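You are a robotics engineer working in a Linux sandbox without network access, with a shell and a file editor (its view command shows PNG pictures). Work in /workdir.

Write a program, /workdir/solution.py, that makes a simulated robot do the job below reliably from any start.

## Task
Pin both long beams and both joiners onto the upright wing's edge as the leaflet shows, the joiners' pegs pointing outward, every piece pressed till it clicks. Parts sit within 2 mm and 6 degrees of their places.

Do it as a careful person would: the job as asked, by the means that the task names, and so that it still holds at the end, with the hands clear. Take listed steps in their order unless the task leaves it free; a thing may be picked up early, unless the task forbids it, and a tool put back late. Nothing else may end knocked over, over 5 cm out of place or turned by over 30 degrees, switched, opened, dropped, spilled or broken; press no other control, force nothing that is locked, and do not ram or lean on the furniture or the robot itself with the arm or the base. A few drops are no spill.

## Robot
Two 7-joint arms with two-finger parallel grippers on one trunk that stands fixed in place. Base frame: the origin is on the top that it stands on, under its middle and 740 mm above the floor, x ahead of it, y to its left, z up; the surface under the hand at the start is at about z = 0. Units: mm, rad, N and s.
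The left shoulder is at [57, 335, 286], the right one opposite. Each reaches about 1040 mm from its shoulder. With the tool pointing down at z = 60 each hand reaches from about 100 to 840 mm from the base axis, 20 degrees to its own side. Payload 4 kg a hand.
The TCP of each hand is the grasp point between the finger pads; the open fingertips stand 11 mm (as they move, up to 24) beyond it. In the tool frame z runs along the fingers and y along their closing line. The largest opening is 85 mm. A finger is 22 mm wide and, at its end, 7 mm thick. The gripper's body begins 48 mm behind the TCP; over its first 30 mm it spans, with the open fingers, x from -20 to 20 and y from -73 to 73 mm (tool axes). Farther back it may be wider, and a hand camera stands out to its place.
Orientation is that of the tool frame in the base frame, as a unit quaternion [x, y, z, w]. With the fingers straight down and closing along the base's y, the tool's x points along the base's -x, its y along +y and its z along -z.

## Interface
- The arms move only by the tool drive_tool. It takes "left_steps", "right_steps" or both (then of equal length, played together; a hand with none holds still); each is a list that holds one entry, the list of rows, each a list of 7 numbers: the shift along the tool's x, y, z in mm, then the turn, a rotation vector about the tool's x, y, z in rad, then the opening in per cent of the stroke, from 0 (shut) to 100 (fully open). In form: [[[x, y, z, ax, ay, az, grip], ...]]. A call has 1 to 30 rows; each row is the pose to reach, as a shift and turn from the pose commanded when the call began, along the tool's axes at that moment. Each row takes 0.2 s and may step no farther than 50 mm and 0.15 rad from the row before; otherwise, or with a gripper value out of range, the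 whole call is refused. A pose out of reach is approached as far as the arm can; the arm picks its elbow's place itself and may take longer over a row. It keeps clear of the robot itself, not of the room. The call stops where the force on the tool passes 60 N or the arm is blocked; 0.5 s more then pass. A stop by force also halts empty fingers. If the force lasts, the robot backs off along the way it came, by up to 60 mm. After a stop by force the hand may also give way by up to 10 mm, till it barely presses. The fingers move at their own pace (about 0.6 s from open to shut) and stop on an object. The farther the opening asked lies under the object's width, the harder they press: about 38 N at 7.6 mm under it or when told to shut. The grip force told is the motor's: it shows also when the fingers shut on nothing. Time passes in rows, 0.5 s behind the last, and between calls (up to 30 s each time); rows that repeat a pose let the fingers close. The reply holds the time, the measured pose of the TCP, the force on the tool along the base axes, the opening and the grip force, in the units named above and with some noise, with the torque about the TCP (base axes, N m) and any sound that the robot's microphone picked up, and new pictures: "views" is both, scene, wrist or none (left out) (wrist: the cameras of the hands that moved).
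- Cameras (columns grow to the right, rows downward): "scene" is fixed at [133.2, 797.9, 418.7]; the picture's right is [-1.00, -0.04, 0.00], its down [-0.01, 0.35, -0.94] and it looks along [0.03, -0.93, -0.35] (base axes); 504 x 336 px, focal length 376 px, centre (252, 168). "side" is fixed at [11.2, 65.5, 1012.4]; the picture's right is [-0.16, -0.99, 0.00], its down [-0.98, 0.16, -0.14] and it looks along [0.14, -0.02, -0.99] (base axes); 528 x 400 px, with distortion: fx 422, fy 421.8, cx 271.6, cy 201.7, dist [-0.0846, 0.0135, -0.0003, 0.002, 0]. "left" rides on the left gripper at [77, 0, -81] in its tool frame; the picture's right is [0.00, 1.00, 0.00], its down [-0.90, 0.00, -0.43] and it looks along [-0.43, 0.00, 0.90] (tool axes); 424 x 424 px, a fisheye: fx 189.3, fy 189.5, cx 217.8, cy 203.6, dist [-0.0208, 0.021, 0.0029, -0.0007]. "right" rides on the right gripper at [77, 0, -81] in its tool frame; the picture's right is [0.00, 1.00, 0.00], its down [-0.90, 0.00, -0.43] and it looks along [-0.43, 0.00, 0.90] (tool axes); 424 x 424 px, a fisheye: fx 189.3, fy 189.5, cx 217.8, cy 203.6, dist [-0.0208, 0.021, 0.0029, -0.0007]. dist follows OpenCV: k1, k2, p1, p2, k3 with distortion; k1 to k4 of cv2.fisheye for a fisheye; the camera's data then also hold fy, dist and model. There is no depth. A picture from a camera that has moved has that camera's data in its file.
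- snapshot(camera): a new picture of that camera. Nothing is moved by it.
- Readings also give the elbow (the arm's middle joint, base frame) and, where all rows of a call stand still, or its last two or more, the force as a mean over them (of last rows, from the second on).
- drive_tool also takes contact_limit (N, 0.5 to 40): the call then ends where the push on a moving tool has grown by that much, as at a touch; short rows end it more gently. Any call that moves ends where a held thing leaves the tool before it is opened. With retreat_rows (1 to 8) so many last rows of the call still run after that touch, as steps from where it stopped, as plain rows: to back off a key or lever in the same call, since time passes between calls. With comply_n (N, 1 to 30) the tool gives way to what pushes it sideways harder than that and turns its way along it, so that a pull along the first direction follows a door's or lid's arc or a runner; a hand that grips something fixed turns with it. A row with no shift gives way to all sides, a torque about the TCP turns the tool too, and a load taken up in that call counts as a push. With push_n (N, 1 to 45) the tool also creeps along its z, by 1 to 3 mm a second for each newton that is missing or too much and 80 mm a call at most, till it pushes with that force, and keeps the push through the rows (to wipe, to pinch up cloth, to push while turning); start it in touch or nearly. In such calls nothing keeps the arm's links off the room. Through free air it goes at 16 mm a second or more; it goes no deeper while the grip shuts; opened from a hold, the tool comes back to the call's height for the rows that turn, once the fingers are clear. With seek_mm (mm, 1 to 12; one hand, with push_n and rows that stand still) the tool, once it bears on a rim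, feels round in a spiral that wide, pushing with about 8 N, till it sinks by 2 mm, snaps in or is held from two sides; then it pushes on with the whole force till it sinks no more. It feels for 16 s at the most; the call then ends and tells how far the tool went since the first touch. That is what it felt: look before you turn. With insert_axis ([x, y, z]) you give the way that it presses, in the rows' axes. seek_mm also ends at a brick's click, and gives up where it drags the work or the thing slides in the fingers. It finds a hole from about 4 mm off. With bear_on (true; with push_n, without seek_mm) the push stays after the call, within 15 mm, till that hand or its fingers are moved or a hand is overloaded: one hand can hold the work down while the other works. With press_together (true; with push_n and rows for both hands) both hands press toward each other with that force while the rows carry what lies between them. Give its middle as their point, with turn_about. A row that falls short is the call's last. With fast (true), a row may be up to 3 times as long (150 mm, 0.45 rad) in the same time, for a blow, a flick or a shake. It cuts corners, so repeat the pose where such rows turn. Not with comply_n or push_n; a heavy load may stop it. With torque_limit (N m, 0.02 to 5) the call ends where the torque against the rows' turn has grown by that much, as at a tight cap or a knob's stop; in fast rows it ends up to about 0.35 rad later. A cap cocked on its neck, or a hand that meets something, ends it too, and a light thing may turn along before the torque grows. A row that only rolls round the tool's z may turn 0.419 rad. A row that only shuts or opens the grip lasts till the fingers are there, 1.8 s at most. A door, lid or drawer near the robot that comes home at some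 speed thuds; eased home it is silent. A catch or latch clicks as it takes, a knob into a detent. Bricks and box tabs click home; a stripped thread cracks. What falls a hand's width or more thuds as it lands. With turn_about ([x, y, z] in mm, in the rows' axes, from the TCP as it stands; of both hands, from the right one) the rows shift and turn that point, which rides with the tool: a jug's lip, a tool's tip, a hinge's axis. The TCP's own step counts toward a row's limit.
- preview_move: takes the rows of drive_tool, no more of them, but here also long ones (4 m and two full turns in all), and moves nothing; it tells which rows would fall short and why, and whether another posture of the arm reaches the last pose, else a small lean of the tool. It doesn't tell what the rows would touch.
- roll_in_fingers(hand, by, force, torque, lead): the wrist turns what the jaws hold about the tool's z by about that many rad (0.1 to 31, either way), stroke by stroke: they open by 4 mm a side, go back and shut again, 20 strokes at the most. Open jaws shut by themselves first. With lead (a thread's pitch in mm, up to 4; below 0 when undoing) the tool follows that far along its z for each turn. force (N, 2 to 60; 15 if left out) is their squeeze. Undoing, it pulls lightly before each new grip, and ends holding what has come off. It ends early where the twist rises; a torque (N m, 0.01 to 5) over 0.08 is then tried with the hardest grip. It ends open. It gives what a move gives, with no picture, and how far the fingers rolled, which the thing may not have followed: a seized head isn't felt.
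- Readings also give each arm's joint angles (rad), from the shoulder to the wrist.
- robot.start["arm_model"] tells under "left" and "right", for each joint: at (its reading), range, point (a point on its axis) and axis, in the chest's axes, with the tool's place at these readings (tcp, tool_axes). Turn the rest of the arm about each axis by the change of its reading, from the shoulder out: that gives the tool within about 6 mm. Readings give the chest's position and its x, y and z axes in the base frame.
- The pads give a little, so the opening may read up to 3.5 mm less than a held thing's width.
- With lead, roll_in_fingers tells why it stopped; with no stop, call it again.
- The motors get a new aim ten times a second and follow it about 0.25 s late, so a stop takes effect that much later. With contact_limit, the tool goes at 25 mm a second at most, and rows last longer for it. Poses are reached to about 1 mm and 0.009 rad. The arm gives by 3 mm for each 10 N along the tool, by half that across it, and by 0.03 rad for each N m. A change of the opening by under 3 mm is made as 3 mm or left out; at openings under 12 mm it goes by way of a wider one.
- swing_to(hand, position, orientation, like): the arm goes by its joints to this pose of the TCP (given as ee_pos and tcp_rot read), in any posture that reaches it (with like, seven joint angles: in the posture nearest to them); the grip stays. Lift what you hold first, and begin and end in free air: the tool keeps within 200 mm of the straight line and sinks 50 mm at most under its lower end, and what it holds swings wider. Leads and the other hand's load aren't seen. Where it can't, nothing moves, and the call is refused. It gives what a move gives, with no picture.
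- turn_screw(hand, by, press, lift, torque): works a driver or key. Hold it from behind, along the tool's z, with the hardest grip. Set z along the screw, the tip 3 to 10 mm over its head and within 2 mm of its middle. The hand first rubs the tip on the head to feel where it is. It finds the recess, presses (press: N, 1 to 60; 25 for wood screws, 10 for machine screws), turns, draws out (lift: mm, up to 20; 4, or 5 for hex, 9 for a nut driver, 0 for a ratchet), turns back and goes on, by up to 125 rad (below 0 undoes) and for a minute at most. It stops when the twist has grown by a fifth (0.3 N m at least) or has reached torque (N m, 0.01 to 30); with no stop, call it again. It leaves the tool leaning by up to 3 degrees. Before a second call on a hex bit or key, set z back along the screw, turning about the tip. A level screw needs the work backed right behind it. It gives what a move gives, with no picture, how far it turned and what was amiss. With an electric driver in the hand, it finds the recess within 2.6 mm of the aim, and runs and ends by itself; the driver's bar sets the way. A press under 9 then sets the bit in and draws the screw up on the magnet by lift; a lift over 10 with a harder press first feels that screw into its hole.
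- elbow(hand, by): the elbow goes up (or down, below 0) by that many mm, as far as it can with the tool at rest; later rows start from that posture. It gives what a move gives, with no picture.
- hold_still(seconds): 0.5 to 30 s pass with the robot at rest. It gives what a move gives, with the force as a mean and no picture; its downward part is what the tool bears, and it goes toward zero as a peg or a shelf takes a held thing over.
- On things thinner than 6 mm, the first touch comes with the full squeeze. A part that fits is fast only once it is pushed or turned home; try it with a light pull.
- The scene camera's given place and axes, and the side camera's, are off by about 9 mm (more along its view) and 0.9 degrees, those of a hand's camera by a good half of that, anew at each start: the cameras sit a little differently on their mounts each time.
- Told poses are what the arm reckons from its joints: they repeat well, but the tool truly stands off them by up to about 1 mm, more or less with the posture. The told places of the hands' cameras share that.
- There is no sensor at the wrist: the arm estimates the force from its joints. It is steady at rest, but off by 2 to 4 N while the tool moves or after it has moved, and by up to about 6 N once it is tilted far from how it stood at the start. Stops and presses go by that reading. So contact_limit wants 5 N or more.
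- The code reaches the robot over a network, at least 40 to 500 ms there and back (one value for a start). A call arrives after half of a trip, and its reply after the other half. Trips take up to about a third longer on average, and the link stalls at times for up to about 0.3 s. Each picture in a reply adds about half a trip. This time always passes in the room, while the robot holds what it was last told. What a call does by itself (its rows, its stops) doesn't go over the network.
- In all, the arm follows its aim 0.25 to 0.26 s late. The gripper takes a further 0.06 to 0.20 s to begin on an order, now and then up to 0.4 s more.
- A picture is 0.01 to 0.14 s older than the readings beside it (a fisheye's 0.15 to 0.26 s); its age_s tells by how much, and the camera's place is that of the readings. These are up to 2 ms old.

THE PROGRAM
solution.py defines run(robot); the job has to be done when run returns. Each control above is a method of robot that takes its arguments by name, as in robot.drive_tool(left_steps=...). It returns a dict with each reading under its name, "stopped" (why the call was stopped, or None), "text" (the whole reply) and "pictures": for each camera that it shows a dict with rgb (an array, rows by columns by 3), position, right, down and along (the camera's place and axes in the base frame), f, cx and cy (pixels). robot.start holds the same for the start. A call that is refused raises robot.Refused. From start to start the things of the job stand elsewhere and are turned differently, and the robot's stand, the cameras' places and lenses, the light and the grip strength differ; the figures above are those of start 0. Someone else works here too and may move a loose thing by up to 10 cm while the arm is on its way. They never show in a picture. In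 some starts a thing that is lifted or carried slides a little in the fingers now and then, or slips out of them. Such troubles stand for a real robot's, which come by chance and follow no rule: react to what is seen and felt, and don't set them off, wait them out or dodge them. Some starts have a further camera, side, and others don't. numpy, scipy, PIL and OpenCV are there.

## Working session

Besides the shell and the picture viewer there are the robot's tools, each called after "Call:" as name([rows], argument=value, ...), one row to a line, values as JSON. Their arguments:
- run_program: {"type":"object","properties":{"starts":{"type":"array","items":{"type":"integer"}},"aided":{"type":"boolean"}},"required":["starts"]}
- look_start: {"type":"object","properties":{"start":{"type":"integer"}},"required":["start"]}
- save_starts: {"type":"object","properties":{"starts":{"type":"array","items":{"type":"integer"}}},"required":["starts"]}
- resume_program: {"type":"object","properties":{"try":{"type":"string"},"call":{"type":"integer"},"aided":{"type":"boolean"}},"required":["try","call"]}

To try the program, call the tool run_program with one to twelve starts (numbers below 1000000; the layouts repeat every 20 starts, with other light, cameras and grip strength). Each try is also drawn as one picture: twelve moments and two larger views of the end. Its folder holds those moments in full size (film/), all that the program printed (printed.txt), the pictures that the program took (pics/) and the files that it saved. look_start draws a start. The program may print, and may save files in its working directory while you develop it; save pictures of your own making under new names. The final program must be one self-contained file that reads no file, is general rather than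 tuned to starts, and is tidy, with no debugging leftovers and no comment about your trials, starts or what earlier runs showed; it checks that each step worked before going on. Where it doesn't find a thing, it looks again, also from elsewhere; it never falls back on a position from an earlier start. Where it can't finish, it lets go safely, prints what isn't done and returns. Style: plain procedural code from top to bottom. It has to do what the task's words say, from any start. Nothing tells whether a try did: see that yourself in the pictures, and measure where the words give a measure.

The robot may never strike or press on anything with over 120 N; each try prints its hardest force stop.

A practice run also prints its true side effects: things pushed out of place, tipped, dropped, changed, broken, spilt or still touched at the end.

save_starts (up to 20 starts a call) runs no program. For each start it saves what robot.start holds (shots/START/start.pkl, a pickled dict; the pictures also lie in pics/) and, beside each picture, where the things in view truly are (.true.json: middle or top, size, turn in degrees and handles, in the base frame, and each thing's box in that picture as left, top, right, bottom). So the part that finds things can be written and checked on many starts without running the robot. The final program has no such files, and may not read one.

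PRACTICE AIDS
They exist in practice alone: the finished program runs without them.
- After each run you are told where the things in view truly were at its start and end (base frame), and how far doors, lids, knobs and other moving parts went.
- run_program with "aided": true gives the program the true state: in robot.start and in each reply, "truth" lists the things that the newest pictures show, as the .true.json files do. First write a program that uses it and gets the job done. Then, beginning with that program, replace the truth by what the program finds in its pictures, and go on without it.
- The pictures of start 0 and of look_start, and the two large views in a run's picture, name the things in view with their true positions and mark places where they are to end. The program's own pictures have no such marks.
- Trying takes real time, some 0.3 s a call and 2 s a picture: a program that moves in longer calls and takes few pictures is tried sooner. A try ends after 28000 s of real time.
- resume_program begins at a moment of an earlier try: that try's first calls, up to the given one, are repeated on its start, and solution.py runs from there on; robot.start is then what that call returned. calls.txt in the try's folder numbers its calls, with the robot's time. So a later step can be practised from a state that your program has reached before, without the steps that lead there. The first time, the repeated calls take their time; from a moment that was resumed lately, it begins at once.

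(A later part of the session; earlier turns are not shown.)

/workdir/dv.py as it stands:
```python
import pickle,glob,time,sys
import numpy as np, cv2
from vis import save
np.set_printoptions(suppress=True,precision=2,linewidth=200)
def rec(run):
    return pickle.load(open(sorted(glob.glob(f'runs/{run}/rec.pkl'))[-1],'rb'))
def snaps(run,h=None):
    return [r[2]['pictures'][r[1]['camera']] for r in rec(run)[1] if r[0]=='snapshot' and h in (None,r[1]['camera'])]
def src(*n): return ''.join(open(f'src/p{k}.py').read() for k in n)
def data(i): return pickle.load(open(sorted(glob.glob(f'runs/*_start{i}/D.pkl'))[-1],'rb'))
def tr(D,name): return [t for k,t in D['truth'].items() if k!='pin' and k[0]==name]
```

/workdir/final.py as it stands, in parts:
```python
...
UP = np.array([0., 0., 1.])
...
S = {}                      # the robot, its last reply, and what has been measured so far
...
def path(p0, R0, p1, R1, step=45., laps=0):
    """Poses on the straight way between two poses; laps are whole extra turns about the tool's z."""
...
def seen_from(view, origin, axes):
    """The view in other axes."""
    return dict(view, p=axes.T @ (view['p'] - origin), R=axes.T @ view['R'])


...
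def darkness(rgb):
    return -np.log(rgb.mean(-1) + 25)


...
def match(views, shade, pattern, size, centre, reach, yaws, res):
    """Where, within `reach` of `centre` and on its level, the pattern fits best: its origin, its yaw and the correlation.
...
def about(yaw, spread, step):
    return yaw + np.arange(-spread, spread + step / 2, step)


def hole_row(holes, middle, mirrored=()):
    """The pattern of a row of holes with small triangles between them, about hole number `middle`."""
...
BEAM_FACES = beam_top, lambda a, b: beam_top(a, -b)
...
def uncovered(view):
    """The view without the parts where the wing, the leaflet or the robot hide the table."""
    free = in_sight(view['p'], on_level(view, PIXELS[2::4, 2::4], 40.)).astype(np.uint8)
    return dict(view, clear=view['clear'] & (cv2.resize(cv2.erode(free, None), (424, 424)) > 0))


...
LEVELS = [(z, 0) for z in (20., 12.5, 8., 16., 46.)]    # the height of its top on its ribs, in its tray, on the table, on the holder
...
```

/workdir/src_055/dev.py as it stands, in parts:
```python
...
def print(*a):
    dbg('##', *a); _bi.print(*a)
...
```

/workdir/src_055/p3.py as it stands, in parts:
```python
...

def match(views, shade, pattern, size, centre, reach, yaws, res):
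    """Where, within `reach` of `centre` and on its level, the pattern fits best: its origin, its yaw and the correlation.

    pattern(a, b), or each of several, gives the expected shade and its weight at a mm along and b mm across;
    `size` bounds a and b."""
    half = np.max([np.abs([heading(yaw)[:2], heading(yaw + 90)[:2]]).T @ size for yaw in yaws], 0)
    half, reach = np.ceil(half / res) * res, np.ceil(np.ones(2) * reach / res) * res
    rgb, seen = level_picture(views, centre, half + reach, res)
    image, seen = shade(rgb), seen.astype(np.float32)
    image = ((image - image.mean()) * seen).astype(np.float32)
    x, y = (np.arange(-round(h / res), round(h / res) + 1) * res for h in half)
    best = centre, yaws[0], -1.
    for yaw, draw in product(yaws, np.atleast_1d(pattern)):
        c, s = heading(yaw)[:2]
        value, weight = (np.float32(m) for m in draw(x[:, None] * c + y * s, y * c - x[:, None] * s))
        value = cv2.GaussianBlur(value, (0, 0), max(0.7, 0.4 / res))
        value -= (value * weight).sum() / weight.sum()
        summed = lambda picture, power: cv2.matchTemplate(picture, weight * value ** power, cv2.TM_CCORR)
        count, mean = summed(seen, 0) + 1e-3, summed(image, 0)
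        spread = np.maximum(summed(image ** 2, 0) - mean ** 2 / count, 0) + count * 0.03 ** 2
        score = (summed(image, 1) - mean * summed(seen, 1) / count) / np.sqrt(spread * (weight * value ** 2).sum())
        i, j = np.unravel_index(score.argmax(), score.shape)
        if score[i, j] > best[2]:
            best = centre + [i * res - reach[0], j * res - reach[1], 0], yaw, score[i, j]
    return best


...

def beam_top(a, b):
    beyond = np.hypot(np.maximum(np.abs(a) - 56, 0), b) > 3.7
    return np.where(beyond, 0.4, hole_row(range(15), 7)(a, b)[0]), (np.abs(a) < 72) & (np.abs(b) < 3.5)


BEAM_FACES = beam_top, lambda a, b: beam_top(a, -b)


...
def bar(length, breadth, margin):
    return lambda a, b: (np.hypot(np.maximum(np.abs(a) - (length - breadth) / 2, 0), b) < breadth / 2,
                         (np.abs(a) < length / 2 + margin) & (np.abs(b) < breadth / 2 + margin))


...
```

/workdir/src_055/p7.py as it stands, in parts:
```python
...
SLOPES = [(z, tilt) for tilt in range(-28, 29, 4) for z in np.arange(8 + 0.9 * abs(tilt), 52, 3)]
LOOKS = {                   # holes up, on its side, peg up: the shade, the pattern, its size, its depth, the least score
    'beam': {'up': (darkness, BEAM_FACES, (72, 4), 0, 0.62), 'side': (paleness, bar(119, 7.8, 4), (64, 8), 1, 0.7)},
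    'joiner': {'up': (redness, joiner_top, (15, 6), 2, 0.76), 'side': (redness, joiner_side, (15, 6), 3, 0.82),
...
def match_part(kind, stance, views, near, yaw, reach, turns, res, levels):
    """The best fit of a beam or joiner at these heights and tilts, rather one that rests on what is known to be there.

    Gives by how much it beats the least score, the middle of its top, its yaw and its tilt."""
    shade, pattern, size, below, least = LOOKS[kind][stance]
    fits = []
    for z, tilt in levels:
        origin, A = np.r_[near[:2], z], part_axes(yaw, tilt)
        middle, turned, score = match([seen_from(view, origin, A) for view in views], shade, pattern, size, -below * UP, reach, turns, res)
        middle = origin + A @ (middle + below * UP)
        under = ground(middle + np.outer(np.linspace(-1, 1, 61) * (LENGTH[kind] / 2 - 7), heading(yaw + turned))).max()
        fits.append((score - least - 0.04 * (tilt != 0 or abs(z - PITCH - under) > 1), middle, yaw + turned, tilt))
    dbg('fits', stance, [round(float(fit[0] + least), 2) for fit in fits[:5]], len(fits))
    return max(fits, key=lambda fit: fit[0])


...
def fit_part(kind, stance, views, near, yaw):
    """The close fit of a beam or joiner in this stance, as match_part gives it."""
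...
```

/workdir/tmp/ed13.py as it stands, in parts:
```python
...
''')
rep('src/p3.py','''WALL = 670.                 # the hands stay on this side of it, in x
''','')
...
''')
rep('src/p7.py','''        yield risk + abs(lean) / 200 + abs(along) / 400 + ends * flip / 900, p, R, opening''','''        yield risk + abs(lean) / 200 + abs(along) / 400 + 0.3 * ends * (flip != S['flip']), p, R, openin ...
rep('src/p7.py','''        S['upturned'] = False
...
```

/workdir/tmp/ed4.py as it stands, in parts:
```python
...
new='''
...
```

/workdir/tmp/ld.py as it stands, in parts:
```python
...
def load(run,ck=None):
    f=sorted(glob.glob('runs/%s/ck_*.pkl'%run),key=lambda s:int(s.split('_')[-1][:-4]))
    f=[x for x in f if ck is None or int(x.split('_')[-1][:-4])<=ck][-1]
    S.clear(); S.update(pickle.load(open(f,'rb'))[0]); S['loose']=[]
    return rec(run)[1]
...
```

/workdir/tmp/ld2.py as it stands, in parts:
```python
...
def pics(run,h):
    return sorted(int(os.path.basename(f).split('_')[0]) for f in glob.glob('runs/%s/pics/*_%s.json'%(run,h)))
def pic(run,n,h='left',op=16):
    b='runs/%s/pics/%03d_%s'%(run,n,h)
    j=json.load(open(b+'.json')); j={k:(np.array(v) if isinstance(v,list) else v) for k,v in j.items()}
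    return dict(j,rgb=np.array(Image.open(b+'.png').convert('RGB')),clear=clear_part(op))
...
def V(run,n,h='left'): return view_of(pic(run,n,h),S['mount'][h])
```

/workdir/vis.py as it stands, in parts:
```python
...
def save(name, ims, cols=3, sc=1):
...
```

View /workdir/tmp/m.png

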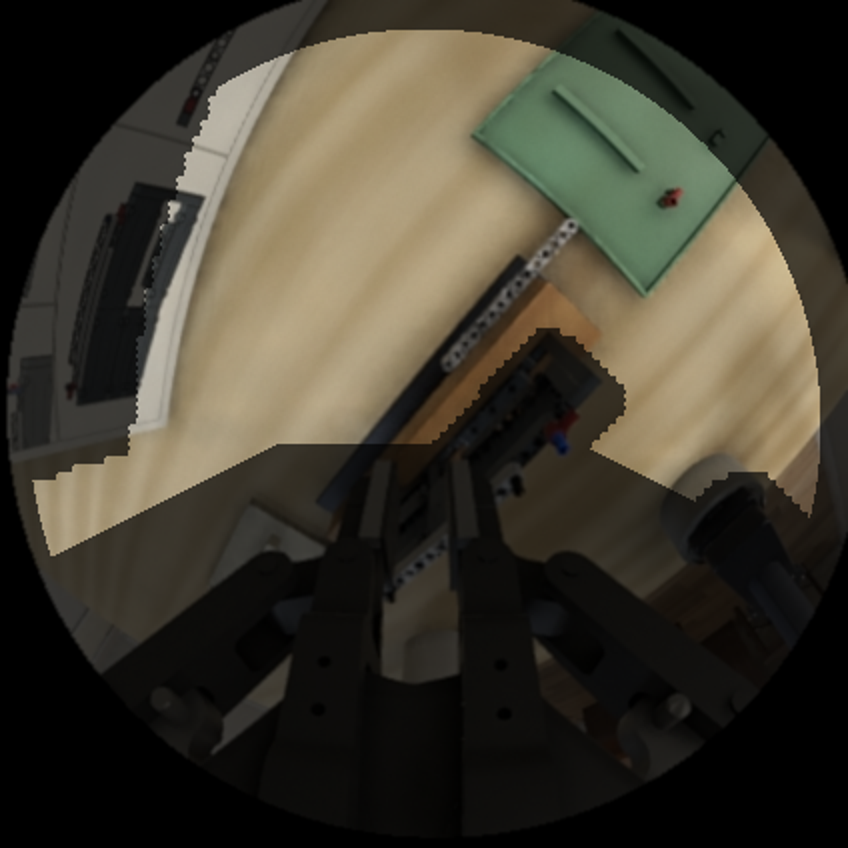

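```bash
cd /workdir && cat > tmp/b2.py <<'E'
exec(open('tmp/ld2.py').read())
run='055_start1004'
S.update(pickle.load(open('tmp/S1004.pkl','rb')))
def hollows(res,d=7):
    k=int(d/res)|1
    return lambda rgb: cv2.morphologyEx(darkness(rgb), cv2.MORPH_TOPHAT, cv2.getStructuringElement(cv2.MORPH_ELLIPSE,(k,k)))
def top2(a,b):
    beyond = np.hypot(np.maximum(np.abs(a) - 56, 0), b) > 3.7
    return np.where(beyond, 0., hole_row(range(15), 7)(a, b)[0]), (np.abs(a) < 72) & (np.abs(b) < 3.5)
F2=top2, lambda a,b: top2(a,-b)
for n in (2647,2650,2653,2656,2659,2662,2665,2668,2687,2690,2707,2710):
    v=uncovered(V(run,n)); print(n,v['p'].round())
    for name,sh,pat in (('old',darkness,BEAM_FACES),('hol7',hollows(1),F2),('hol9',hollows(1,9),F2)):
        t=time.time()
        r=[match([v],sh,pat,(72,4),np.r_[v['p'][:2],z],130,about(-90,90,1.5),1.) for z,_ in LEVELS]
        b=max(r,key=lambda x:x[2])
        print('   ',name,b[0].round(1),b[1],[round(float(x[2]),2) for x in r],round(time.time()-t,1))
E
python tmp/b2.py
```

```text
2647 [ 281. -161.  231.]
    old [ 284.2 -250.7   12.5] -1.5 [0.31, 0.32, 0.31, 0.3, 0.3] 8.0
    hol7 [ 282.2 -236.7   46. ] -180.0 [0.45, 0.45, 0.42, 0.45, 0.46] 7.9
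    hol9 [ 292.2 -248.7   16. ] -180.0 [0.45, 0.45, 0.43, 0.47, 0.47] 7.6
2650 [ 281. -110.  231.]
    old [ 209.4 -137.3    8. ] -91.5 [0.32, 0.31, 0.32, 0.31, 0.3] 7.6
    hol7 [278.4 -19.3  12.5] -91.5 [0.5, 0.57, 0.52, 0.55, 0.42] 7.4
    hol9 [278.4 -19.3  12.5] -91.5 [0.49, 0.56, 0.51, 0.54, 0.44] 7.5
2653 [342. -81. 231.]
    old [ 231.6 -189.7   46. ] -91.5 [0.36, 0.37, 0.31, 0.36, 0.37] 7.4
    hol7 [276.6 -10.7   8. ] -91.5 [0.47, 0.52, 0.53, 0.52, 0.47] 7.7
    hol9 [277.6 -19.7  12.5] -91.5 [0.47, 0.53, 0.52, 0.52, 0.47] 7.3
2656 [ 331. -170.  231.]
    old [ 209.8 -135.1    8. ] -91.5 [0.35, 0.35, 0.36, 0.34, 0.35] 7.4
    hol7 [ 286.8 -238.1   46. ] -1.5 [0.42, 0.44, 0.45, 0.44, 0.45] 7.6
    hol9 [ 457.8 -111.1   46. ] -79.5 [0.43, 0.45, 0.46, 0.45, 0.49] 7.8
2659 [ 152. -170.  231.]
    old [ 276.6 -250.9   12.5] -1.5 [0.33, 0.33, 0.33, 0.33, 0.3] 7.9
    hol7 [ 260.6 -250.9   12.5] -178.5 [0.43, 0.45, 0.44, 0.43, 0.4] 7.4
    hol9 [ 262.6 -251.9    8. ] -180.0 [0.44, 0.46, 0.47, 0.46, 0.41] 7.5
2662 [331.   0. 231.]
    old [278.9 -20.9  16. ] -91.5 [0.39, 0.43, 0.4, 0.43, 0.38] 7.7
    hol7 [278.9  -4.9  16. ] -91.5 [0.62, 0.67, 0.56, 0.69, 0.46] 8.0
    hol9 [278.9 -12.9  16. ] -91.5 [0.61, 0.66, 0.56, 0.68, 0.48] 8.1
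2665 [ 331. -340.  231.]
    old [ 280.9 -257.2    8. ] -1.5 [0.28, 0.27, 0.29, 0.29, 0.23] 8.1
    hol7 [ 297.9 -257.2    8. ] -180.0 [0.37, 0.38, 0.38, 0.38, 0.38] 8.2
    hol9 [ 297.9 -257.2    8. ] -180.0 [0.38, 0.38, 0.39, 0.38, 0.39] 8.2
2668 [151.  -0. 230.]
    old [280.9 -29.4  12.5] -91.5 [0.41, 0.43, 0.41, 0.41, 0.27] 8.8
    hol7 [260.9 -62.4  16. ] -180.0 [0.44, 0.43, 0.4, 0.45, 0.4] 8.2
    hol9 [260.9 -62.4  16. ] -180.0 [0.47, 0.45, 0.44, 0.48, 0.42] 7.9
2687 [331. 169. 231.]
    old [334.6 299.1  46. ] -88.5 [0.36, 0.35, 0.36, 0.35, 0.39] 7.5
    hol7 [334.6 299.1  46. ] -88.5 [0.46, 0.46, 0.46, 0.45, 0.49] 7.4
    hol9 [334.6 299.1  46. ] -88.5 [0.49, 0.47, 0.47, 0.47, 0.5] 7.7
2690 [151. 169. 231.]
    old [200.4 270.1  46. ] -88.5 [0.26, 0.25, 0.24, 0.25, 0.27] 7.7
    hol7 [199.4 286.1  46. ] -88.5 [0.33, 0.31, 0.31, 0.31, 0.34] 7.7
    hol9 [201.4 286.1  46. ] -91.5 [0.36, 0.37, 0.37, 0.37, 0.39] 7.6
2707 [330. 339. 230.]
    old [217.4 295.4   8. ] -88.5 [0.42, 0.42, 0.43, 0.42, 0.41] 7.7
    hol7 [304.4 328.4  16. ] -88.5 [0.55, 0.54, 0.54, 0.55, 0.52] 7.6
    hol9 [257.4 328.4  20. ] -88.5 [0.6, 0.57, 0.58, 0.59, 0.55] 7.2
2710 [260. 420. 230.]
    old [216.9 295.7   8. ] -88.5 [0.35, 0.37, 0.37, 0.36, 0.32] 7.3
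    hol7 [255.9 334.7  16. ] -88.5 [0.52, 0.52, 0.49, 0.52, 0.46] 7.9
    hol9 [255.9 333.7  12.5] -88.5 [0.55, 0.57, 0.55, 0.57, 0.5] 8.1
```

```bash
cd /workdir && cat runs/055_start1010/printed.txt; python - <<'E'
import json,glob,os
fs=sorted(glob.glob('runs/055_start1010/pics/*t.json'),key=lambda f:int(os.path.basename(f).split('_')[0]))
for f in fs[:110]:
    j=json.load(open(f)); print(os.path.basename(f)[:-5].replace('_left','L').replace('_right','R'),[round(x) for x in j['position']],end=' | ')
E
ls runs/055_start1010/film
```

```text
Stopped, since no long pin is to be found. Not done: the right long pin, the short pin left of the notch, the short pin right of the notch, the lower beam, the right joiner, the left short pin in the lower beam, the right short pin in the lower beam, the upper beam, the left joiner.
000L [344, 342, 456] | 000R [299, -3, 459] | 009L [266, -76, 260] | 014L [229, -40, 275] | 018L [269, -30, 270] | 022L [244, -50, 251] | 025L [219, -80, 262] | 029L [264, -15, 275] | 033L [224, -35, 270] | 036L [269, -70, 261] | 041L [204, 94, 218] | 047L [211, 0, 218] | 060R [264, 73, 259] | 064R [230, 39, 275] | 067R [270, 29, 269] | 071R [244, 49, 250] | 074R [219, 79, 259] | 078R [264, 15, 275] | 082R [225, 34, 270] | 085R [270, 69, 259] | 089R [194, 282, 229] | 093R [199, 253, 137] | 096R [184, 314, 137] | 099R [144, 265, 137] | 123R [321, 12, 136] | 126R [328, 74, 136] | 130R [281, 23, 137] | 133R [290, 54, 48] | 137R [289, 53, 47] | 141R [337, 27, 49] | 174R [319, 192, 177] | 177R [319, 192, 177] | 185L [204, 12, 249] | 189L [203, 92, 248] | 216R [219, 266, 229] | 219R [166, 279, 136] | 236R [188, 302, 137] | 249R [219, 274, 179] | 253R [163, 280, 136] | 256R [137, 277, 136] | 259R [288, 217, 230] | 262R [168, 216, 230] | 265R [238, 337, 229] |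 269R [145, 168, 229] | 272R [324, 338, 230] | 275R [324, 169, 230] | 278R [254, 418, 229] | 281R [145, -2, 229] | 285R [325, 0, 230] | 288R [149, -166, 229] | 291R [325, -169, 230] | 294R [327, -336, 229] | 297R [264, -418, 229] | 301R [218, 270, 230] | 304R [287, 221, 230] | 307R [168, 220, 230] | 310R [238, 340, 229] | 313R [325, 338, 229] | 316R [145, 167, 230] | 320R [324, 170, 230] | 323R [255, 418, 230] | 326R [145, -2, 229] | 331R [324, 0, 230] | 334R [150, -165, 230] | 338R [325, -169, 230] | 341R [327, -336, 230] | 344R [264, -417, 230] | 352L [229, 278, 230] | 355L [292, 230, 231] | 358L [182, 223, 230] | 361L [246, 350, 231] | 364L [322, 344, 231] | 370L [158, 170, 232] | 373L [324, 175, 231] | 378L [255, 427, 230] | 383L [150, 8, 231] | 386L [327, 8, 231] | 390L [151, -162, 231] | 393L [329, -162, 231] | 396L [329, -331, 232] | 399L [261, -411, 231] | 410R [218, 271, 231] | 413R [288, 221, 230] | 416R [169, 220, 230] | 419R [238, 341, 229] | 422R [324, 339, 229] | 425R [145, 167, 229] | 428R [324, 169, 230] | 431R [255, 418, 230] | 435R [145, -2, 230] | 438R [324, 0, 230] | 441R [149, -165, 231] | 444R [326, -168, 230] | 447R [327, -336, 230] | 450R [264, -417, 230] | 459L [230, 279, 232] | 462L [291, 230, 231] | 465L [182, 223, 230] | 468L [246, 351, 231] | 471L [322, 345, 231] | 476L [159, 170, 231] | 480L [325, 177, 231] | 485L [255, 427, 231] | 491L [151, 8, 232] | 494L [327, 8, 231] | 497L [151, -162, 233] | 500L [329, -162, 232] | 505L [329, -332, 231] | 508L [261, -413, 230] | 523R [220, 271, 230] | 00_0s.png
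01_55s.png
02_105s.png
03_176s.png
04_280s.png
05_445s.png
06_721s.png
07_887s.png
08_1093s.png
09_1344s.png
10_1657s.png
11_1975s.png
```

```bash
cd /workdir && python - <<'E'
from PIL import Image
d='runs/055_start1010/pics/'
names=['216_right','219_right','236_right','249_right','256_right','265_right']
im=Image.new('RGB',(3*560,2*560))
for i,n in enumerate(names):
    im.paste(Image.open(d+n+'.png').resize((560,560),Image.LANCZOS),((i%3)*560,(i//3)*560))
im.save('tmp/m.png')
E
sed -n 214,256p runs/055_start1010/calls.txt | tr '\n' ';'
```

```text
214 379.2 s hold_still;215 379.3 s snapshot;216 381.9 s drive_tool;217 383.5 s hold_still;218 383.6 s snapshot;219 387.5 s drive_tool;220 389.1 s hold_still;221 389.2 s snapshot;222 390.9 s drive_tool;223 392.5 s hold_still;224 392.6 s snapshot;225 394.4 s drive_tool;226 396.0 s hold_still;227 396.1 s snapshot;228 398.2 s drive_tool;229 399.9 s hold_still;230 400.0 s snapshot;231 402.3 s drive_tool;232 403.9 s hold_still;233 404.0 s snapshot;234 405.9 s drive_tool;235 407.5 s hold_still;236 407.7 s snapshot;237 410.4 s drive_tool;238 412.1 s hold_still;239 412.2 s snapshot;240 415.8 s drive_tool;241 417.4 s hold_still;242 417.5 s snapshot;243 419.4 s drive_tool;244 421.1 s hold_still;245 421.2 s snapshot;246 424.4 s drive_tool;247 426.0 s hold_still;248 426.1 s snapshot;249 429.2 s drive_tool;250 430.8 s hold_still;251 431.0 s snapshot;252 432.9 s drive_tool;253 434.6 s hold_still;254 434.7 s snapshot;255 437.8 s drive_tool;256 439.4 s hold_still;
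```

View /workdir/tmp/m.png

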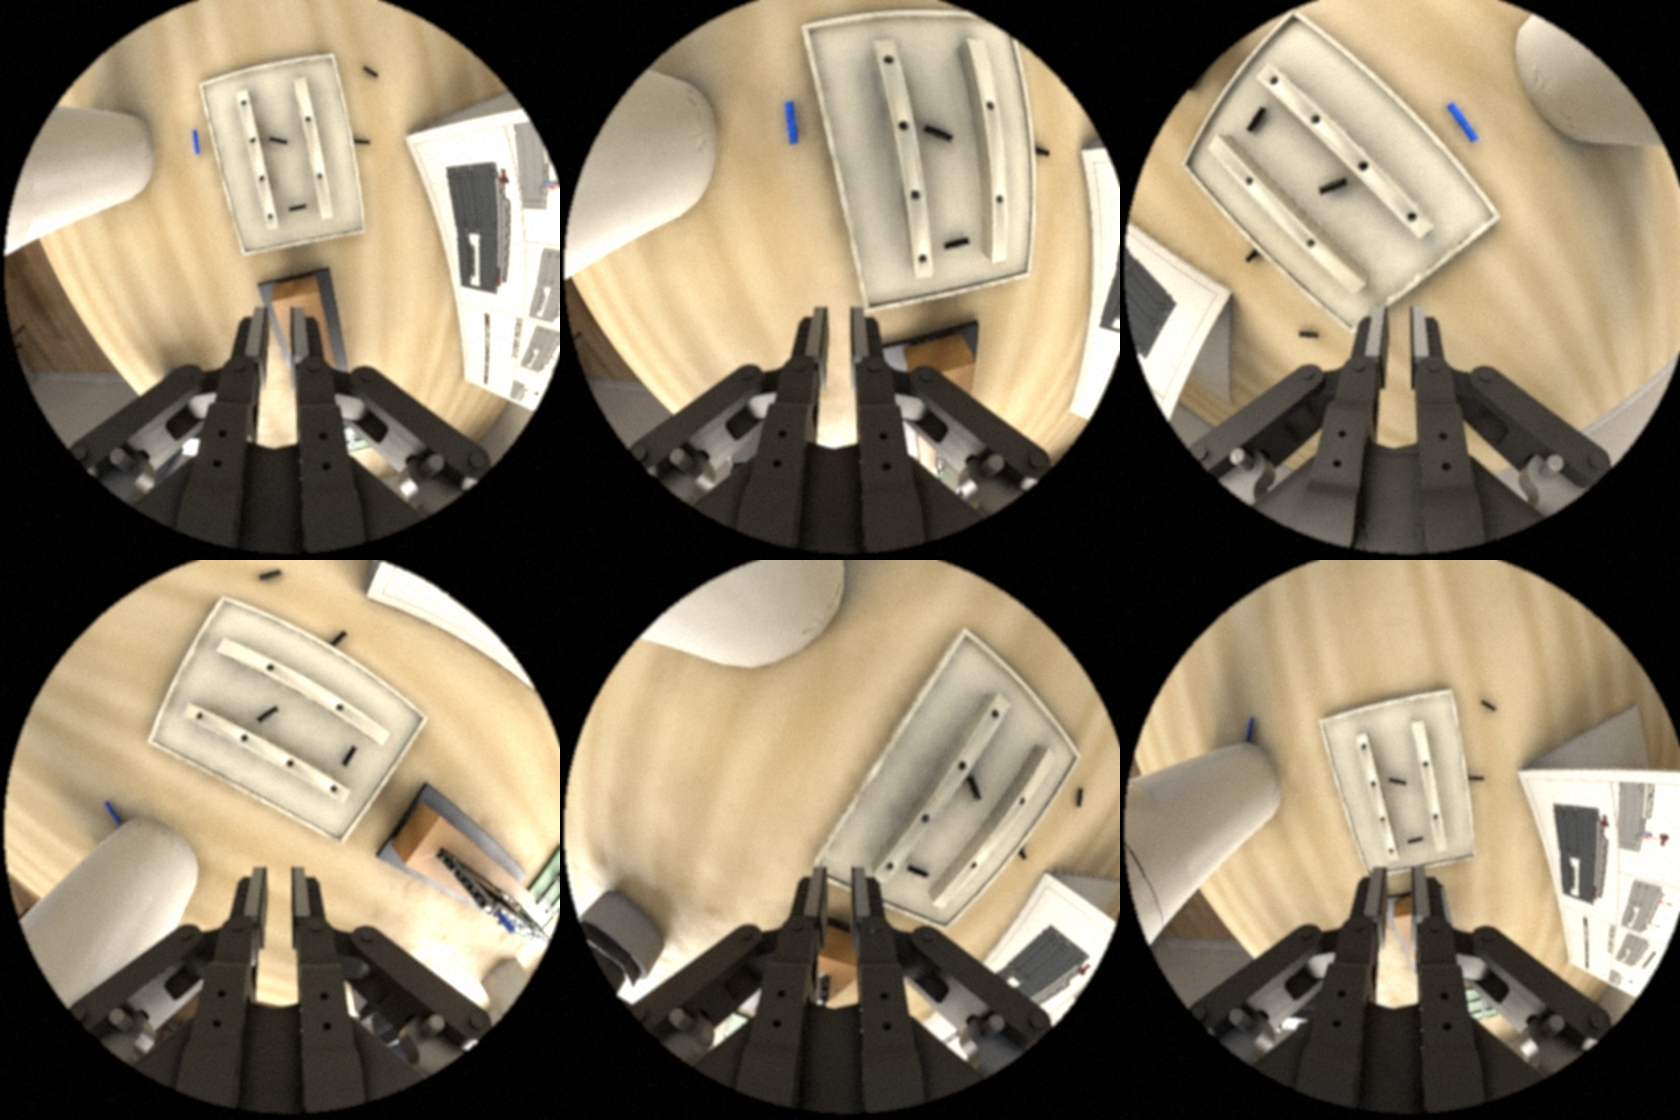

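```bash
cd /workdir && sed -n 48,400p src/p5.py
```

```text
    """Points under a pin, just above what it lies on."""
    return np.r_[middle[:2], ground(middle) + 1] + np.linspace(-0.5, 0.5, 13)[:, None] * LENGTH[kind] * axis * [1, 1, 0]


def is_pin(kind, middle, axis, score, least):
    """Whether the fit is good enough, and a pin could rest like that: on the things found so far, not in them."""
    lowest = middle[2] - abs(axis[2]) * LENGTH[kind] / 2 - RADIUS * np.hypot(*axis[:2])
    return (score > least + 0.13 * abs(axis[2]) and clearance(middle + 5 * UP, loose=False) > -1.5
            and -4.5 < lowest < ground(footprint(kind, middle, axis)).max() + 7)


def neighbours(views, middle):
    """The other pins near the one at `middle`: for each its kind, its middle and its axis."""
    found, known = [], [middle]
    for _, kind, place in [spot for view in views for spot in spot_pins(view)]:
        if np.linalg.norm(place - middle) < 50 and all(np.linalg.norm((place - other)[:2]) > 4.5 for other in known):
            at, axis, score = fit_pin(views, kind, place, STANCES[:1])
            if is_pin(kind, at, axis, score, 0.62) and all(np.linalg.norm(at - other) > 4.5 for other in [middle] + [pin[1] for pin in found]):
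                found.append((kind, at, axis))
            known.append(place)
    dbg('others', [(kind, at.round()) for kind, at, _ in found], [t[1] for t in truth('pin', -9) if 4 < np.linalg.norm(t[1] - middle) < 50])
    return sorted(found, key=lambda pin: np.linalg.norm(pin[1] - middle))


def measure_pin(hand, kind, near):
    """Looks closely at a pin from three sides. Gives its middle, its axis and its neighbours, or None if there is no such pin."""
    near, S['loose'] = near * [1, 1, 0] + 5 * UP, []
    for attempt in range(2):
        views = [look_at(hand, near, offset, opening=12) for offset in ((-20, -28, 132), (36, 0, 132), (-20, 28, 132))]
        views = [view for view in views if view]
        if len(views) < 2:
            return None
        middle, axis, score = fit_pin(views, kind, near)
        dbg('pin', kind, middle.round(1), axis.round(2), round(score, 2), [t[1:] for t in truth('pin', -9) if np.linalg.norm(t[1] - middle) < 6])
        if is_pin(kind, middle, axis, score, 0.78 if S['attempt'] < 2 else 0.72):
            break
        again = [place for _, sort, place in spot_pins(views[-1]) if sort == kind and 3 < np.linalg.norm(place - near) < 110]
        if attempt or not again:
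            return None
        near = min(again, key=lambda place: np.linalg.norm(place - near))
    floor = ground(middle)
    gap = clearance(footprint(kind, middle, axis)).min()
    if abs(axis[2]) < (0.45 if gap > 3 else 0.3 if gap > -0.7 else 0.13) and abs(middle[2] - floor - 2.8) < 2.5:
        middle, axis = np.r_[middle[:2], floor + 2.8], unit(axis * [1, 1, 0])
    others = neighbours(views, middle)
    S['loose'] = fence(middle) + [((at, azimuth(along)), [(0, 0, LENGTH[sort] / 2, 2.6, at[2] + 3)]) for sort, at, along in others]
    return middle, axis, others


def toward_long_end(hand, middle, axis):
    """The axis of a long pin, pointing from the collar to the farther end."""
    evidence = 0.
    for count, side in enumerate(azimuth(axis) + np.array([90, 70, -90, -70, 40])):
        view = look_at(hand, middle, (29, 0, 44), -45, side if count != 1 else azimuth(S['aim'][hand][1][:, 0]) + 20)
        if view:
            evidence += collar_side(view, middle, axis)
            dbg('collar', round(evidence, 3), np.linalg.norm(view['p'] - middle).round())
        if count and abs(evidence) > 0.3:
            break
    return -axis if evidence > 0 else axis


# ---------------------------------------------------------------- gripping pins

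def spread_of(kind, slant):
    """How broad a piece is between the fingers, where `slant` is the cosine between it and their closing line."""
    return LENGTH[kind] * slant + THICKNESS[kind] * np.sqrt(max(0, 1 - slant ** 2))


def risks(kind, middle, axis, R, places, opening):
    """For a grip at each of these places: how likely it is to meet something or to miss the pin."""
    length, slant = LENGTH[kind], abs(axis @ R[:, 1])
    spread = spread_of(kind, slant)
    landing, closing = (clearance(places[:, None] + finger_points(opening, shut) @ R.T - 0.3 * UP).reshape(len(places), -1, 2).min(1)
                        for shut in (opening, spread * (slant > 0.93)))
    gap = (closing - np.clip(landing - closing, 0, 1.2)).min(1)       # a finger that closes toward a wall needs more room
    pin = (middle + np.array([-1, 0, 1])[:, None] * axis * (length / 2 if slant > 0.2 else length / 2 - 7.2) - places[:, None]) @ R
    deeper = 5 * (abs(R[2, 0]) - R[2, 2] - 1)       # a leaning finger sinks by its rounded corner
    cover = np.minimum(11 - np.abs(pin[..., 0]), 2 * (TIP - 0.6 + deeper - pin[..., 2])).min(1)
    play = (opening - spread) / 2 - np.abs(pin[:, 1, 1])
    return np.exp(-np.clip([gap - 9 * (gap < -0.2), play, cover], -9, 9) / 0.6)


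def end_grips(kind, middle, axes):
    """Upright grips that take in the collar and leave one end standing out for the other hand."""
    for axis in axes:
        R = facing(azimuth(axis))
        p = (middle - axis * (11 + STANDS_OUT[kind] - LENGTH[kind] / 2)) * [1, 1, 0] + (ground(middle) + TIP + 0.4) * UP
        places = p + np.array([0, 0.7, -0.7, 1.4, -1.4])[:, None] * R[:, 1]
        risk = risks(kind, middle, axis, R, places, 12.)[:2].sum(0) + 9 * (abs(axis[2]) > 0.1)
        yield risk.min(), places[risk.argmin()], R, 12.


def any_grips(kind, middle, axis, pitch):
    """The best grips for each heading of the hand at this pitch, across the pin, on its ends or aslant."""
    sides = [*(azimuth(axis) + np.arange(0, 180, 10)), grain(middle), grain(middle) + 90]
    for side in sides + [side + 180 for side in sides]:
        R = facing(side, pitch)
        slant = abs(axis @ R[:, 1])
        spread = spread_of(kind, slant)
        corner = R @ [-11 * np.sign(pitch), 0, TIP]
        reach = np.arange(-21, 21.5, 1. if abs(pitch) < 15 else 2.)
        places = np.array([middle * [1, 1, 0] + (floor + 0.4) * UP - corner + x * heading(side) + y * R[:, 1]
                           for floor in (0, 5, 8.5, 19, 38) if 1 < middle[2] - floor < 9 + 8 * abs(axis[2]) for x in reach for y in (0, 1, -1)])
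        for opening in (spread + 6.5, spread + 3.5) if len(places) else ():
            risk = risks(kind, middle, axis, R, places, opening).sum(0)
            awkward = 0.1 * slant + 1.2 * slant ** 2 * (1 - slant ** 2) + abs(pitch) / 400
            yield risk.min() + awkward, places[risk.argmin()], R, opening


def can_take(hand, p, R, opening):
    """Whether the arm reaches this pose with the hand clear of everything. It keeps well off the robot's own columns."""
    return (all(np.hypot(p[0] - x, p[1] - y) > radius + 38 for x, y, radius in COLUMNS) and is_free(body_points(opening), p, R, 6)
            and all(posture(hand, p + UP * z, R) is not None for z in (0, 50)))


def usable(hand, grips, worst, failed):
    """Those of the grips that the arm can take, the safest first. Grips like the failed ones count as risky."""
    grips = [(risk + sum(np.exp(20 * (abs(R[:, 1] @ Q[:, 1]) - 1)) for Q in failed), p, R, opening) for risk, p, R, opening in grips]
    for risk, p, R, opening in sorted(grips, key=lambda grip: grip[0]):
        if risk < worst and can_take(hand, p, R, opening):
            dbg('grip risk %.2f side %.0f pitch %.0f open %.0f' % (risk, azimuth(R[:, 0]), np.degrees(np.arcsin(R[2, 0])), opening), p.round(1))
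            yield p, R, opening


def loose_grips(hand, kind, middle, axis, failed, allowed):
    grips = []
    for pitches, worst in (((0,), 0.2), ((20, -20), 0.35), ((10, -10, 40, -40, 55), allowed)):
        grips += [grip for pitch in pitches for grip in any_grips(kind, middle, axis, pitch)]
        yield from usable(hand, grips, worst, failed)


def over(p, R):
    """The place above a grip, and drawn back from it as the hand leans, where the hand comes in and leaves."""
    return p + 17 * UP - 14 * R[:, 2]


def approach(hand, grips):
    """Goes to just above the first of these grips that it can get to, and gives that one."""
    for p, R, opening in islice(grips, 5):
        if go(hand, over(p, R), R, opening) and travel(hand, p + 16 * UP, R):
            return p, R
    return None


def lower(hand, depth, step=1.5, limit=6):
    """Lowers the tool by this much or until it touches. Tells whether it touched."""
    return not shift(hand, -depth * UP, step=step, rest=0, contact_limit=limit)


def feel_down(hand, p, R):
    """From 16 mm above p, feels for the surface under it and stays just clear of that. Tells whether the way was free."""
    wait(0.5)
    if not lower(hand, 12, 4):
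        lower(hand, 9)
    height = pose(hand)[0][2]
    dbg('touch', (pose(hand)[0] - p).round(1))
    if height > p[2] + 1.3:
        return False
    move(hand, np.r_[p[:2], max(height + 0.4, p[2] - 2)], R)
    return True


def grip_at(hand, kind, p, R):
    """Shuts the fingers just above the surface under a grip, and lifts if they hold a pin alone."""
    if feel_down(hand, p, R):
        if clearance(p + finger_points(width(hand), 0) @ R.T, loose=False).min() < -0.2:
            set_fingers(hand, LENGTH[kind] - 3.5)       # a grip on the ends, past a wall that must not be pinched
            if width(hand) > LENGTH[kind] - 1.8:
                set_fingers(hand, 0)
        else:
            set_fingers(hand, 0)
        if holds(hand) and not (3.8 < width(hand) < THICKNESS[kind] + 2.4 or 10.6 < width(hand) < LENGTH[kind] + 1.5):
            dbg('odd width', width(hand))
            set_fingers(hand, width(hand) + 3)
    S['loose'] = []
    move(hand, over(p, R), R, step=8)
    retake_aim(hand)
    dbg('width', width(hand))
    return holds(hand)


def sweeps(kind, middle, axis, stances):
    """Ways to push a cornered pin with the shut fingertips to where the fingers have room.

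    Each stance tells how the hand is turned from the way of the push, and its pitch."""
    under, fingers, yaw = footprint(kind, middle, axis), finger_points(0, 0), grain(middle)
    spans = np.array([np.outer(np.arange(-12, 13, 6), heading(yaw + turned)) for turned in (0, 90)])
    ahead, heights = np.arange(2, 31, 2.), np.arange(0.4, 4.5, 0.5)
    for side in yaw + np.arange(0, 360, 15):
        d, across = heading(side), heading(side + 90)
        track = under[6] + ahead[:, None] * d
        blocked = np.logical_or.accumulate(clearance(track) < min(4, clearance(under[6]) - 0.3))
        cramped = 13 - np.minimum(clearance(track[:, None, None] + spans).min(2).max(1), 13)
        shaded = min(clearance(under[6] + 110 * UP) + 30, 70) - np.minimum(clearance(track + 110 * UP), 70)     # by tall things
        outcome = cramped / 5 + shaded / 25 + ahead / 100 + 99 * (blocked | (ahead < 10))
        for R in [facing(side + turned, pitch) for turned, pitch in stances if outcome.min() < 5]:
            points = fingers @ R.T
            nose = points[points[:, 2] < points[:, 2].min() + 2.5] @ np.column_stack([d, across, UP])
            tip = nose[:, 0].max() * d + nose[:, 1].mean() * across + nose[:, 2].min() * UP
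            for aside in (0, -3, 3, -6, 6):
                faced = np.abs((under - middle) @ across - aside) < np.ptp(nose[:, 1]) / 2 + 1
                edge = under[6] - UP + (((under - middle) @ d).min(where=faced, initial=0) - THICKNESS[kind] / 2 - 1.6) * d + aside * across
                starts = edge - tip + heights[:, None] * UP
                landing = np.exp(-np.maximum(clearance(starts[:, None] + points - 0.3 * UP).min(1), -9) / 0.6) + (heights / 3.5) ** 2
                p = starts[landing.argmin()]
                if landing.min() < 5 and faced.any():
                    passing = np.minimum.accumulate(clearance(p + ahead[:, None, None] * d + points - 0.3 * UP, loose=False).min(1))
                    risk = landing.min() + np.exp(-np.maximum(passing, -9) / 0.6) + outcome + abs(aside) / 30 + abs(R[2, 0]) / 3
                    yield risk.min(), p, R, ahead[risk.argmin()] * d


def sweep(hand, kind, middle, axis, tried):
    """Pushes a cornered pin out, if possible not the way tried before. Gives the push."""
    plain = [(0, 0), (180, 0), (0, -20), (180, 20)]
    for stances in plain, list(product(range(0, 360, 30), [35])), list(product(range(-90, 91, 15), [55])):
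        plans = [(risk + sum(np.exp(8 * (unit(push) @ unit(other) - 1)) for other in tried), p, R, push)
                 for risk, p, R, push in sweeps(kind, middle, axis, stances)]
        for risk, p, R, push in sorted(plans, key=lambda plan: plan[0]):
            if risk < 5 and can_take(hand, p, R, 0) and can_take(hand, p + push, R, 0) and approach(hand, [(p, R, 0.)]):
                dbg('sweep %.2f side %.0f pitch %.0f' % (risk, azimuth(R[:, 0]), np.degrees(np.arcsin(R[2, 0]))), p.round(1), push.round(1))
                if feel_down(hand, p, R):
                    shift(hand, push, step=1.5, contact_limit=6)
                move(hand, over(*S['aim'][hand]), step=6)
                retake_aim(hand)
                return push
    return None


def make_room(hand, near):
    """Slides the wing's holder 2 cm away from a part that lies at its foot, never far from its place. Tells whether it did."""
    (origin, yaw), (along, across) = S['place']['wing'], local(S['place']['wing'], near)
    away, grips = -np.sign(across) * heading(yaw + 90), []
    if abs(along - 4) > 120 or not 38 < abs(across) < 58 or S['slid'] @ away > 23:
        return False
    for R in facing(azimuth(-away), -25), facing(azimuth(away), 45):
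        points = finger_points(0, 0) @ R.T
        p = origin * [1, 1, 0] + 4 * heading(yaw) - (29 + (points @ away).max()) * away + (13 - points[:, 2].min()) * UP
        grips.append((0, p, R, 0.))
    grip = approach(hand, usable(hand, grips, 1, []))
    if not grip:
        return False
    if not lower(hand, 16, 3):
        shift(hand, 30 * away, step=2, contact_limit=22)
    moved = max(0, (pose(hand)[0] - grip[0]) @ away - 6)
    S['place']['wing'], S['slid'] = (origin + moved * away, yaw), S['slid'] + moved * away
    dbg('slid', S['place']['wing'], force(hand))
    move(hand, over(*S['aim'][hand]) - 10 * away, step=8)
    retake_aim(hand)
    return moved > 5


def lay_down(hand, taker, pitch=0., roll=0., above=1.2):
    """Lays what the hand holds on a bare part of the table, where and as the taking hand can grip it. Gives that place."""
    here, side = pose(hand)[0], azimuth(pose(hand)[1][:, 0])
    spots = np.array([(x, y, 1.) for x in range(120, 480, 15) for y in range(-420, 421, 15)])
    shoulder = S['arm'][taker]['point'][1]
    size = np.abs(S['load'][hand][:, 0]).max(initial=0) / 2
    merit = np.minimum(np.minimum(clearance(spots), clearance(spots + 85 * UP) - 55), 50 + size)
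    merit -= 0.07 * np.linalg.norm(spots - here, axis=1) + 99 * (np.abs(np.linalg.norm((spots - shoulder)[:, :2], axis=1) - 510) > 125)
    for place in S['seen']:
        merit -= 2 * np.maximum(0, 50 + size - np.linalg.norm(spots - place, axis=1))
    for spot in spots[np.argsort(-merit)[:300:3]]:
        for turned in side + np.array(sorted(range(-160, 181, 20), key=abs)):
            R = facing(turned, pitch, roll)
            p = np.r_[(spot - R @ [0, 0, TIP])[:2], -(hand_points(hand) @ R[2]).min()]
            crosswise = abs(np.sin(np.radians(turned + 90 * (width(hand) > 10) - azimuth(spot - shoulder))))
            if (0.5 < crosswise < (0.87 if taker == 'left' else 2) and is_free(hand_points(hand, 20), p + 12 * UP, R, 6)
                    and posture(hand, p, R, 0.04 + (abs(pitch) + roll) / 250) is not None and go(hand, p + 40 * UP, R)):
                wait(0.5)
                if not lower(hand, 20, 5):
                    lower(hand, 27)
                move(hand, np.r_[p[:2], pose(hand)[0][2] + above])
                set_fingers(hand, width(hand) + 6)
                move(hand, p + 50 * UP, step=8)
                retake_aim(hand)
                dbg('laid', spot)
                return spot
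    raise Trouble('there is no room to lay a part down')


def lay_flat(hand, taker, axis, R):
    """Lays down a small piece that had this axis when the hand took it with the axes R. Gives its new place."""
    along = R.T @ axis
    pitch = np.degrees(np.arctan(along[2] / along[0]) if abs(axis[2]) > 0.2 and abs(along[1]) < 0.5 else np.arcsin(R[2, 0]))
    return lay_down(hand, taker, np.clip(pitch, -40, 40))


def clear_away(hand, kind, near):
    """Moves a pin that is in the way to the bare table, if it is easily gripped."""
    pin = measure_pin(hand, kind, near)
    grip = pin and approach(hand, loose_grips(hand, kind, *pin[:2], [], 0.8))
    if grip and grip_at(hand, kind, *grip):
        S['seen'].append(lay_flat(hand, 'right', pin[1], grip[1]))


def take_pin(hand, kind, near):
    """Takes the pin lying there by the end that is to go in, first moving it to where the right hand can do that."""
    failed, pushes, cleared, boldness = [], [], [], 0
    for _ in range(14):
        pin = measure_pin(hand, kind, near)
        if pin is None:
            break
        near, axis, others = pin
        others = [(sort, at) for sort, at, _ in others if all(np.linalg.norm(at - place) > 5 for place in cleared)]
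        axes = [axis, -axis] if hand == 'right' else []
        if kind == 'long' and any(usable(hand, end_grips(kind, near, axes), 0.3, failed)):
            axes = [toward_long_end(hand, near, axis)]
        final = approach(hand, usable(hand, end_grips(kind, near, axes), 0.3, failed))
        grip = final or approach(hand, loose_grips(hand, kind, near, axis, failed, 0.5 if others else 1.5 + boldness))
        if grip and grip_at(hand, kind, *grip):
            if final and (kind == 'short' or width(hand) > 5.4):
                return True
            near, failed = lay_flat(hand, 'right', axis, grip[1]), []
            if hand == 'left':
                raise Trouble('a pin keeps lying out of reach of the right hand')
            continue
        if grip:
            failed.append(grip[1])
        elif others:
            cleared.append(others[0][1])
            clear_away(hand, *others[0])
        elif make_room(hand, near):
            failed = []
        elif (push := sweep(hand, kind, near, axis, pushes)) is not None:
            near, pushes, boldness = near + 0.7 * push, pushes[-1:] + [push], boldness + 0.6
        elif boldness < 30:
            boldness = 30
        else:
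            break
        S['loose'] = []
        check_tray(hand, near)
    S['loose'] = []
    return False


def fetch_pin(kind):
    """Looks for a pin of this kind until the right hand has one. The left hand helps where the right one finds none."""
    wing = S['place']['wing']
    middle = S['place']['pin tray'][0] if 'pin tray' in S['place'] else wing[0] - 240 * heading(wing[1])
    for hand in ('right', 'left') if S['attempt'] else ('right',):
        call(hand)
        tried = []
        for view in overviews(hand, [middle + offset for offset in ([0, 0, 0], [70, -50, 0], [-50, -50, 0], [20, 70, 0])], 12):
            if np.linalg.norm((view['p'] - middle)[:2]) < 5 or 'pin tray' not in S['place']:
                find_tray('pin tray', [view])
            spots = sorted(spot_pins(view), key=lambda spot: -spot[0])
            S['seen'] = [place for place in S['seen'] if np.linalg.norm((place - view['p'])[:2]) > 120] + [place for _, _, place in spots]
            for contrast, sort, place in spots:
                if sort == kind and contrast > 0.52 - 0.06 * (S['attempt'] % 2) and all(np.linalg.norm(place - other) > 8 for other in tried):
                    tried.append(place)
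                    if take_pin(hand, kind, place):
                        return
```

```bash
cd /workdir && cat tmp/e.py && cp -r src src_055b && cat > tmp/ed14.py <<'E'
from tmp.e import *
E
cat mk.sh; cat ex22.py | head -60
```

```text
from tmp.ed import *
import re
def rep(f,a,b):
    s=open(f).read(); assert s.count(a)==1,(f,a,s.count(a)); open(f,'w').write(s.replace(a,b))
def func(f,name,new):
    s=open(f).read(); m=re.search(r'^def %s\(.*?(?=^\S|\Z)'%name,s[:],re.S|re.M)
    i=s.index('def %s('%name); m=re.search(r'\n\n\n(?=\S)|\n*\Z',s[i:]); open(f,'w').write(s[:i]+new.strip('\n')+s[i+m.start():])
#!/bin/bash
# dev build: sources, an optional experiment, and the logging wrapper
cat src/p[0-8].py $1 src/dev.py > solution.py && python -m py_compile solution.py


_fetch_part = fetch_part
def fetch_part(kind, along):
    _fetch_part(kind, along)
    if S.setdefault('dropped', -1) < len(S['done']):
        S['dropped'] = len(S['done'])
        rng = np.random.default_rng(len(S['robot'].rec))
        tray, wing = S['place']['beam tray'][0], S['place']['wing']
        for _ in range(20):
            s = rng.uniform(-0.2, 0.6)
            at = (tray + s * (wing[0] - tray)) * [1, 1, 0] + [rng.uniform(-60, 60), 0, rng.uniform(70, 150)]
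            R = facing(wing[1] + rng.uniform(-25, 25))
            if is_free(hand_points('left', 20), at, R, 8) and posture('left', at, R) is not None and go('left', at, R):
                break
        dbg('drop at', at.round())
        drive('left', path(at, R, at + [0, 12, 12], R, 6), 16)
        wait(1.)
        raise Trouble('dropped on purpose')
```

```bash
cd /workdir && cat > tmp/ed14.py <<'E'
from tmp.e import *
rep('src/p3.py',"def match(views, shade, pattern, size, centre, reach, yaws, res):","def match(views, shade, pattern, size, centre, reach, yaws, res, spots=0):")
rep('src/p3.py','''    `size` bounds a and b."""''','''    `size` bounds a and b. With `spots`, only spots up to so many mm wide count, so that shadows do not."""''')
rep('src/p3.py','''    image = ((image - image.mean()) * seen)''','''    if spots:
        image = cv2.morphologyEx(image, cv2.MORPH_TOPHAT, cv2.getStructuringElement(cv2.MORPH_ELLIPSE, (int(spots / res) | 1,) * 2))
    image = ((image - image.mean()) * seen)''')
rep('src/p3.py','''def beam_top(a, b):
    beyond = np.hypot(np.maximum(np.abs(a) - 56, 0), b) > 3.7
    return np.where(beyond, 0.4, hole_row(range(15), 7)(a, b)[0]), (np.abs(a) < 72) & (np.abs(b) < 3.5)


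BEAM_FACES = beam_top, lambda a, b: beam_top(a, -b)
''','''def beam_top(face, ground):
    """The pattern of one of a beam's two faces, with the shade of the ground beyond its ends."""
    def pattern(a, b):
        beyond = np.hypot(np.maximum(np.abs(a) - 56, 0), b) > 3.7
        return np.where(beyond, ground, hole_row(range(15), 7)(a, face * b)[0]), (np.abs(a) < 72) & (np.abs(b) < 3.5)
    return pattern


BEAM_FACES = beam_top(1, 0.4), beam_top(-1, 0.4)
BEAM_HOLES = beam_top(1, 0.), beam_top(-1, 0.)
''')
rep('src/p3.py',"def beam_top(face, ground):","def beam_top(face, floor):")
rep('src/p3.py',"with the shade of the ground beyond","with the shade of the floor beyond")
rep('src/p3.py',"np.where(beyond, ground, hole_row","np.where(beyond, floor, hole_row")
rep('src/p7.py','''LOOKS = {                   # holes up, on its side, peg up: the shade, the pattern, its size, its depth, the least score
    'beam': {'up': (darkness, BEAM_FACES, (72, 4), 0, 0.62), 'side': (paleness, bar(119, 7.8, 4), (64, 8), 1, 0.7)},''',
'''LOOKS = {                   # holes up, so in a shadow, on its side, peg up: the shade, the pattern, its size, its depth, the least score
    'beam': {'up': (darkness, BEAM_FACES, (72, 4), 0, 0.62), 'shaded': (darkness, BEAM_HOLES, (72, 4), 0, 0.68),
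             'side': (paleness, bar(119, 7.8, 4), (64, 8), 1, 0.7)},''')
rep('src/p7.py','''        middle, turned, score = match([seen_from(view, origin, A) for view in views], shade, pattern, size, -below * UP, reach, turns, res)
''','''        level = [seen_from(view, origin, A) for view in views]
        middle, turned, score = match(level, shade, pattern, size, -below * UP, reach, turns, res, 7 * (stance == 'shaded'))
''')
E
python -m tmp.ed14 && cat > tmp/b3.py <<'E'
exec(open('tmp/ld2.py').read())
import io
def dbg(*a): pass
run='055_start1004'
S.update(pickle.load(open('tmp/S1004.pkl','rb')))
S['place']['beam tray']=(np.array([ 280.66, -160.72,    9.  ]),-90.)
ns=pics(run,'left')
last=None
for n in ns:
    p=pic(run,n)['position']
    if 120<p[2]<180 and p[1]<-60 and n<1700: print(n,p.round(),end='|')
print()
for (a,b,near) in ((2671,2674,(222.9,83.6,46)),(2696,2701,(225,83.6,46))):
    vs=[V(run,a),V(run,b)]
    for st in ('up','shaded','side'):
        t=time.time();r=fit_part('beam',st,vs,np.array(near),-90.); print(a,st,round(float(r[0]),2),r[1].round(1),r[2:],round(time.time()-t,1))
E
python tmp/b3.py; ls runs | grep -v "^055" | tail -70 | tr '\n' ' '
```

```text
734 [ 300. -162.  139.]|737 [ 344. -162.  139.]|759 [ 260. -162.  138.]|762 [ 304. -163.  138.]|799 [ 225. -194.  138.]|802 [ 268. -194.  139.]|811 [ 239. -270.  150.]|
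2671 up -0.38 [221.2  88.2  47. ] (np.float64(-91.0), 0) 20.0
2671 shaded -0.2 [220.8  52.3  46. ] (np.float64(-90.39999999999999), 0) 21.7
2671 side -0.15 [230.9  54.3  20. ] (np.float64(-90.0), 0) 11.0
2696 up -0.38 [236.9  82.5  32.6] (np.float64(-93.39999999999999), 28) 21.4
2696 shaded -0.24 [225.6  83.9  47.6] (np.float64(-90.39999999999999), 4) 22.5
2696 side -0.24 [239.5 108.    8. ] (np.float64(-90.6), 0) 10.6
036_start14 036_start16 036_start17 036_start18 036_start2 036_start9 037_start18 038_start3 039_start0 040_start101 040_start103 040_start107 040_start114 040_start115 040_start118 040_start119 040_start18 041_start7 042_start107 042_start113 042_start118 042_start119 042_start207 042_start215 042_start218 042_start219 043_start0 043_start12 043_start2 043_start3 044_start21 044_start24 044_start25 044_start26 044_start28 044_start31 045_start107 045_start118 045_start119 045_start215 045_start24 045_start25 045_start307 045_start311 046_start307 047_start307 048_start307 049_start307 050_start21 050_start25 050_start28 050_start31 051_start28 052_start400 052_start402 052_start405 052_start406 052_start408 052_start409 052_start410 052_start412 052_start413 052_start416 052_start417 052_start423 053_start402 054_start400 054_start406 054_start409 054_start410 
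```

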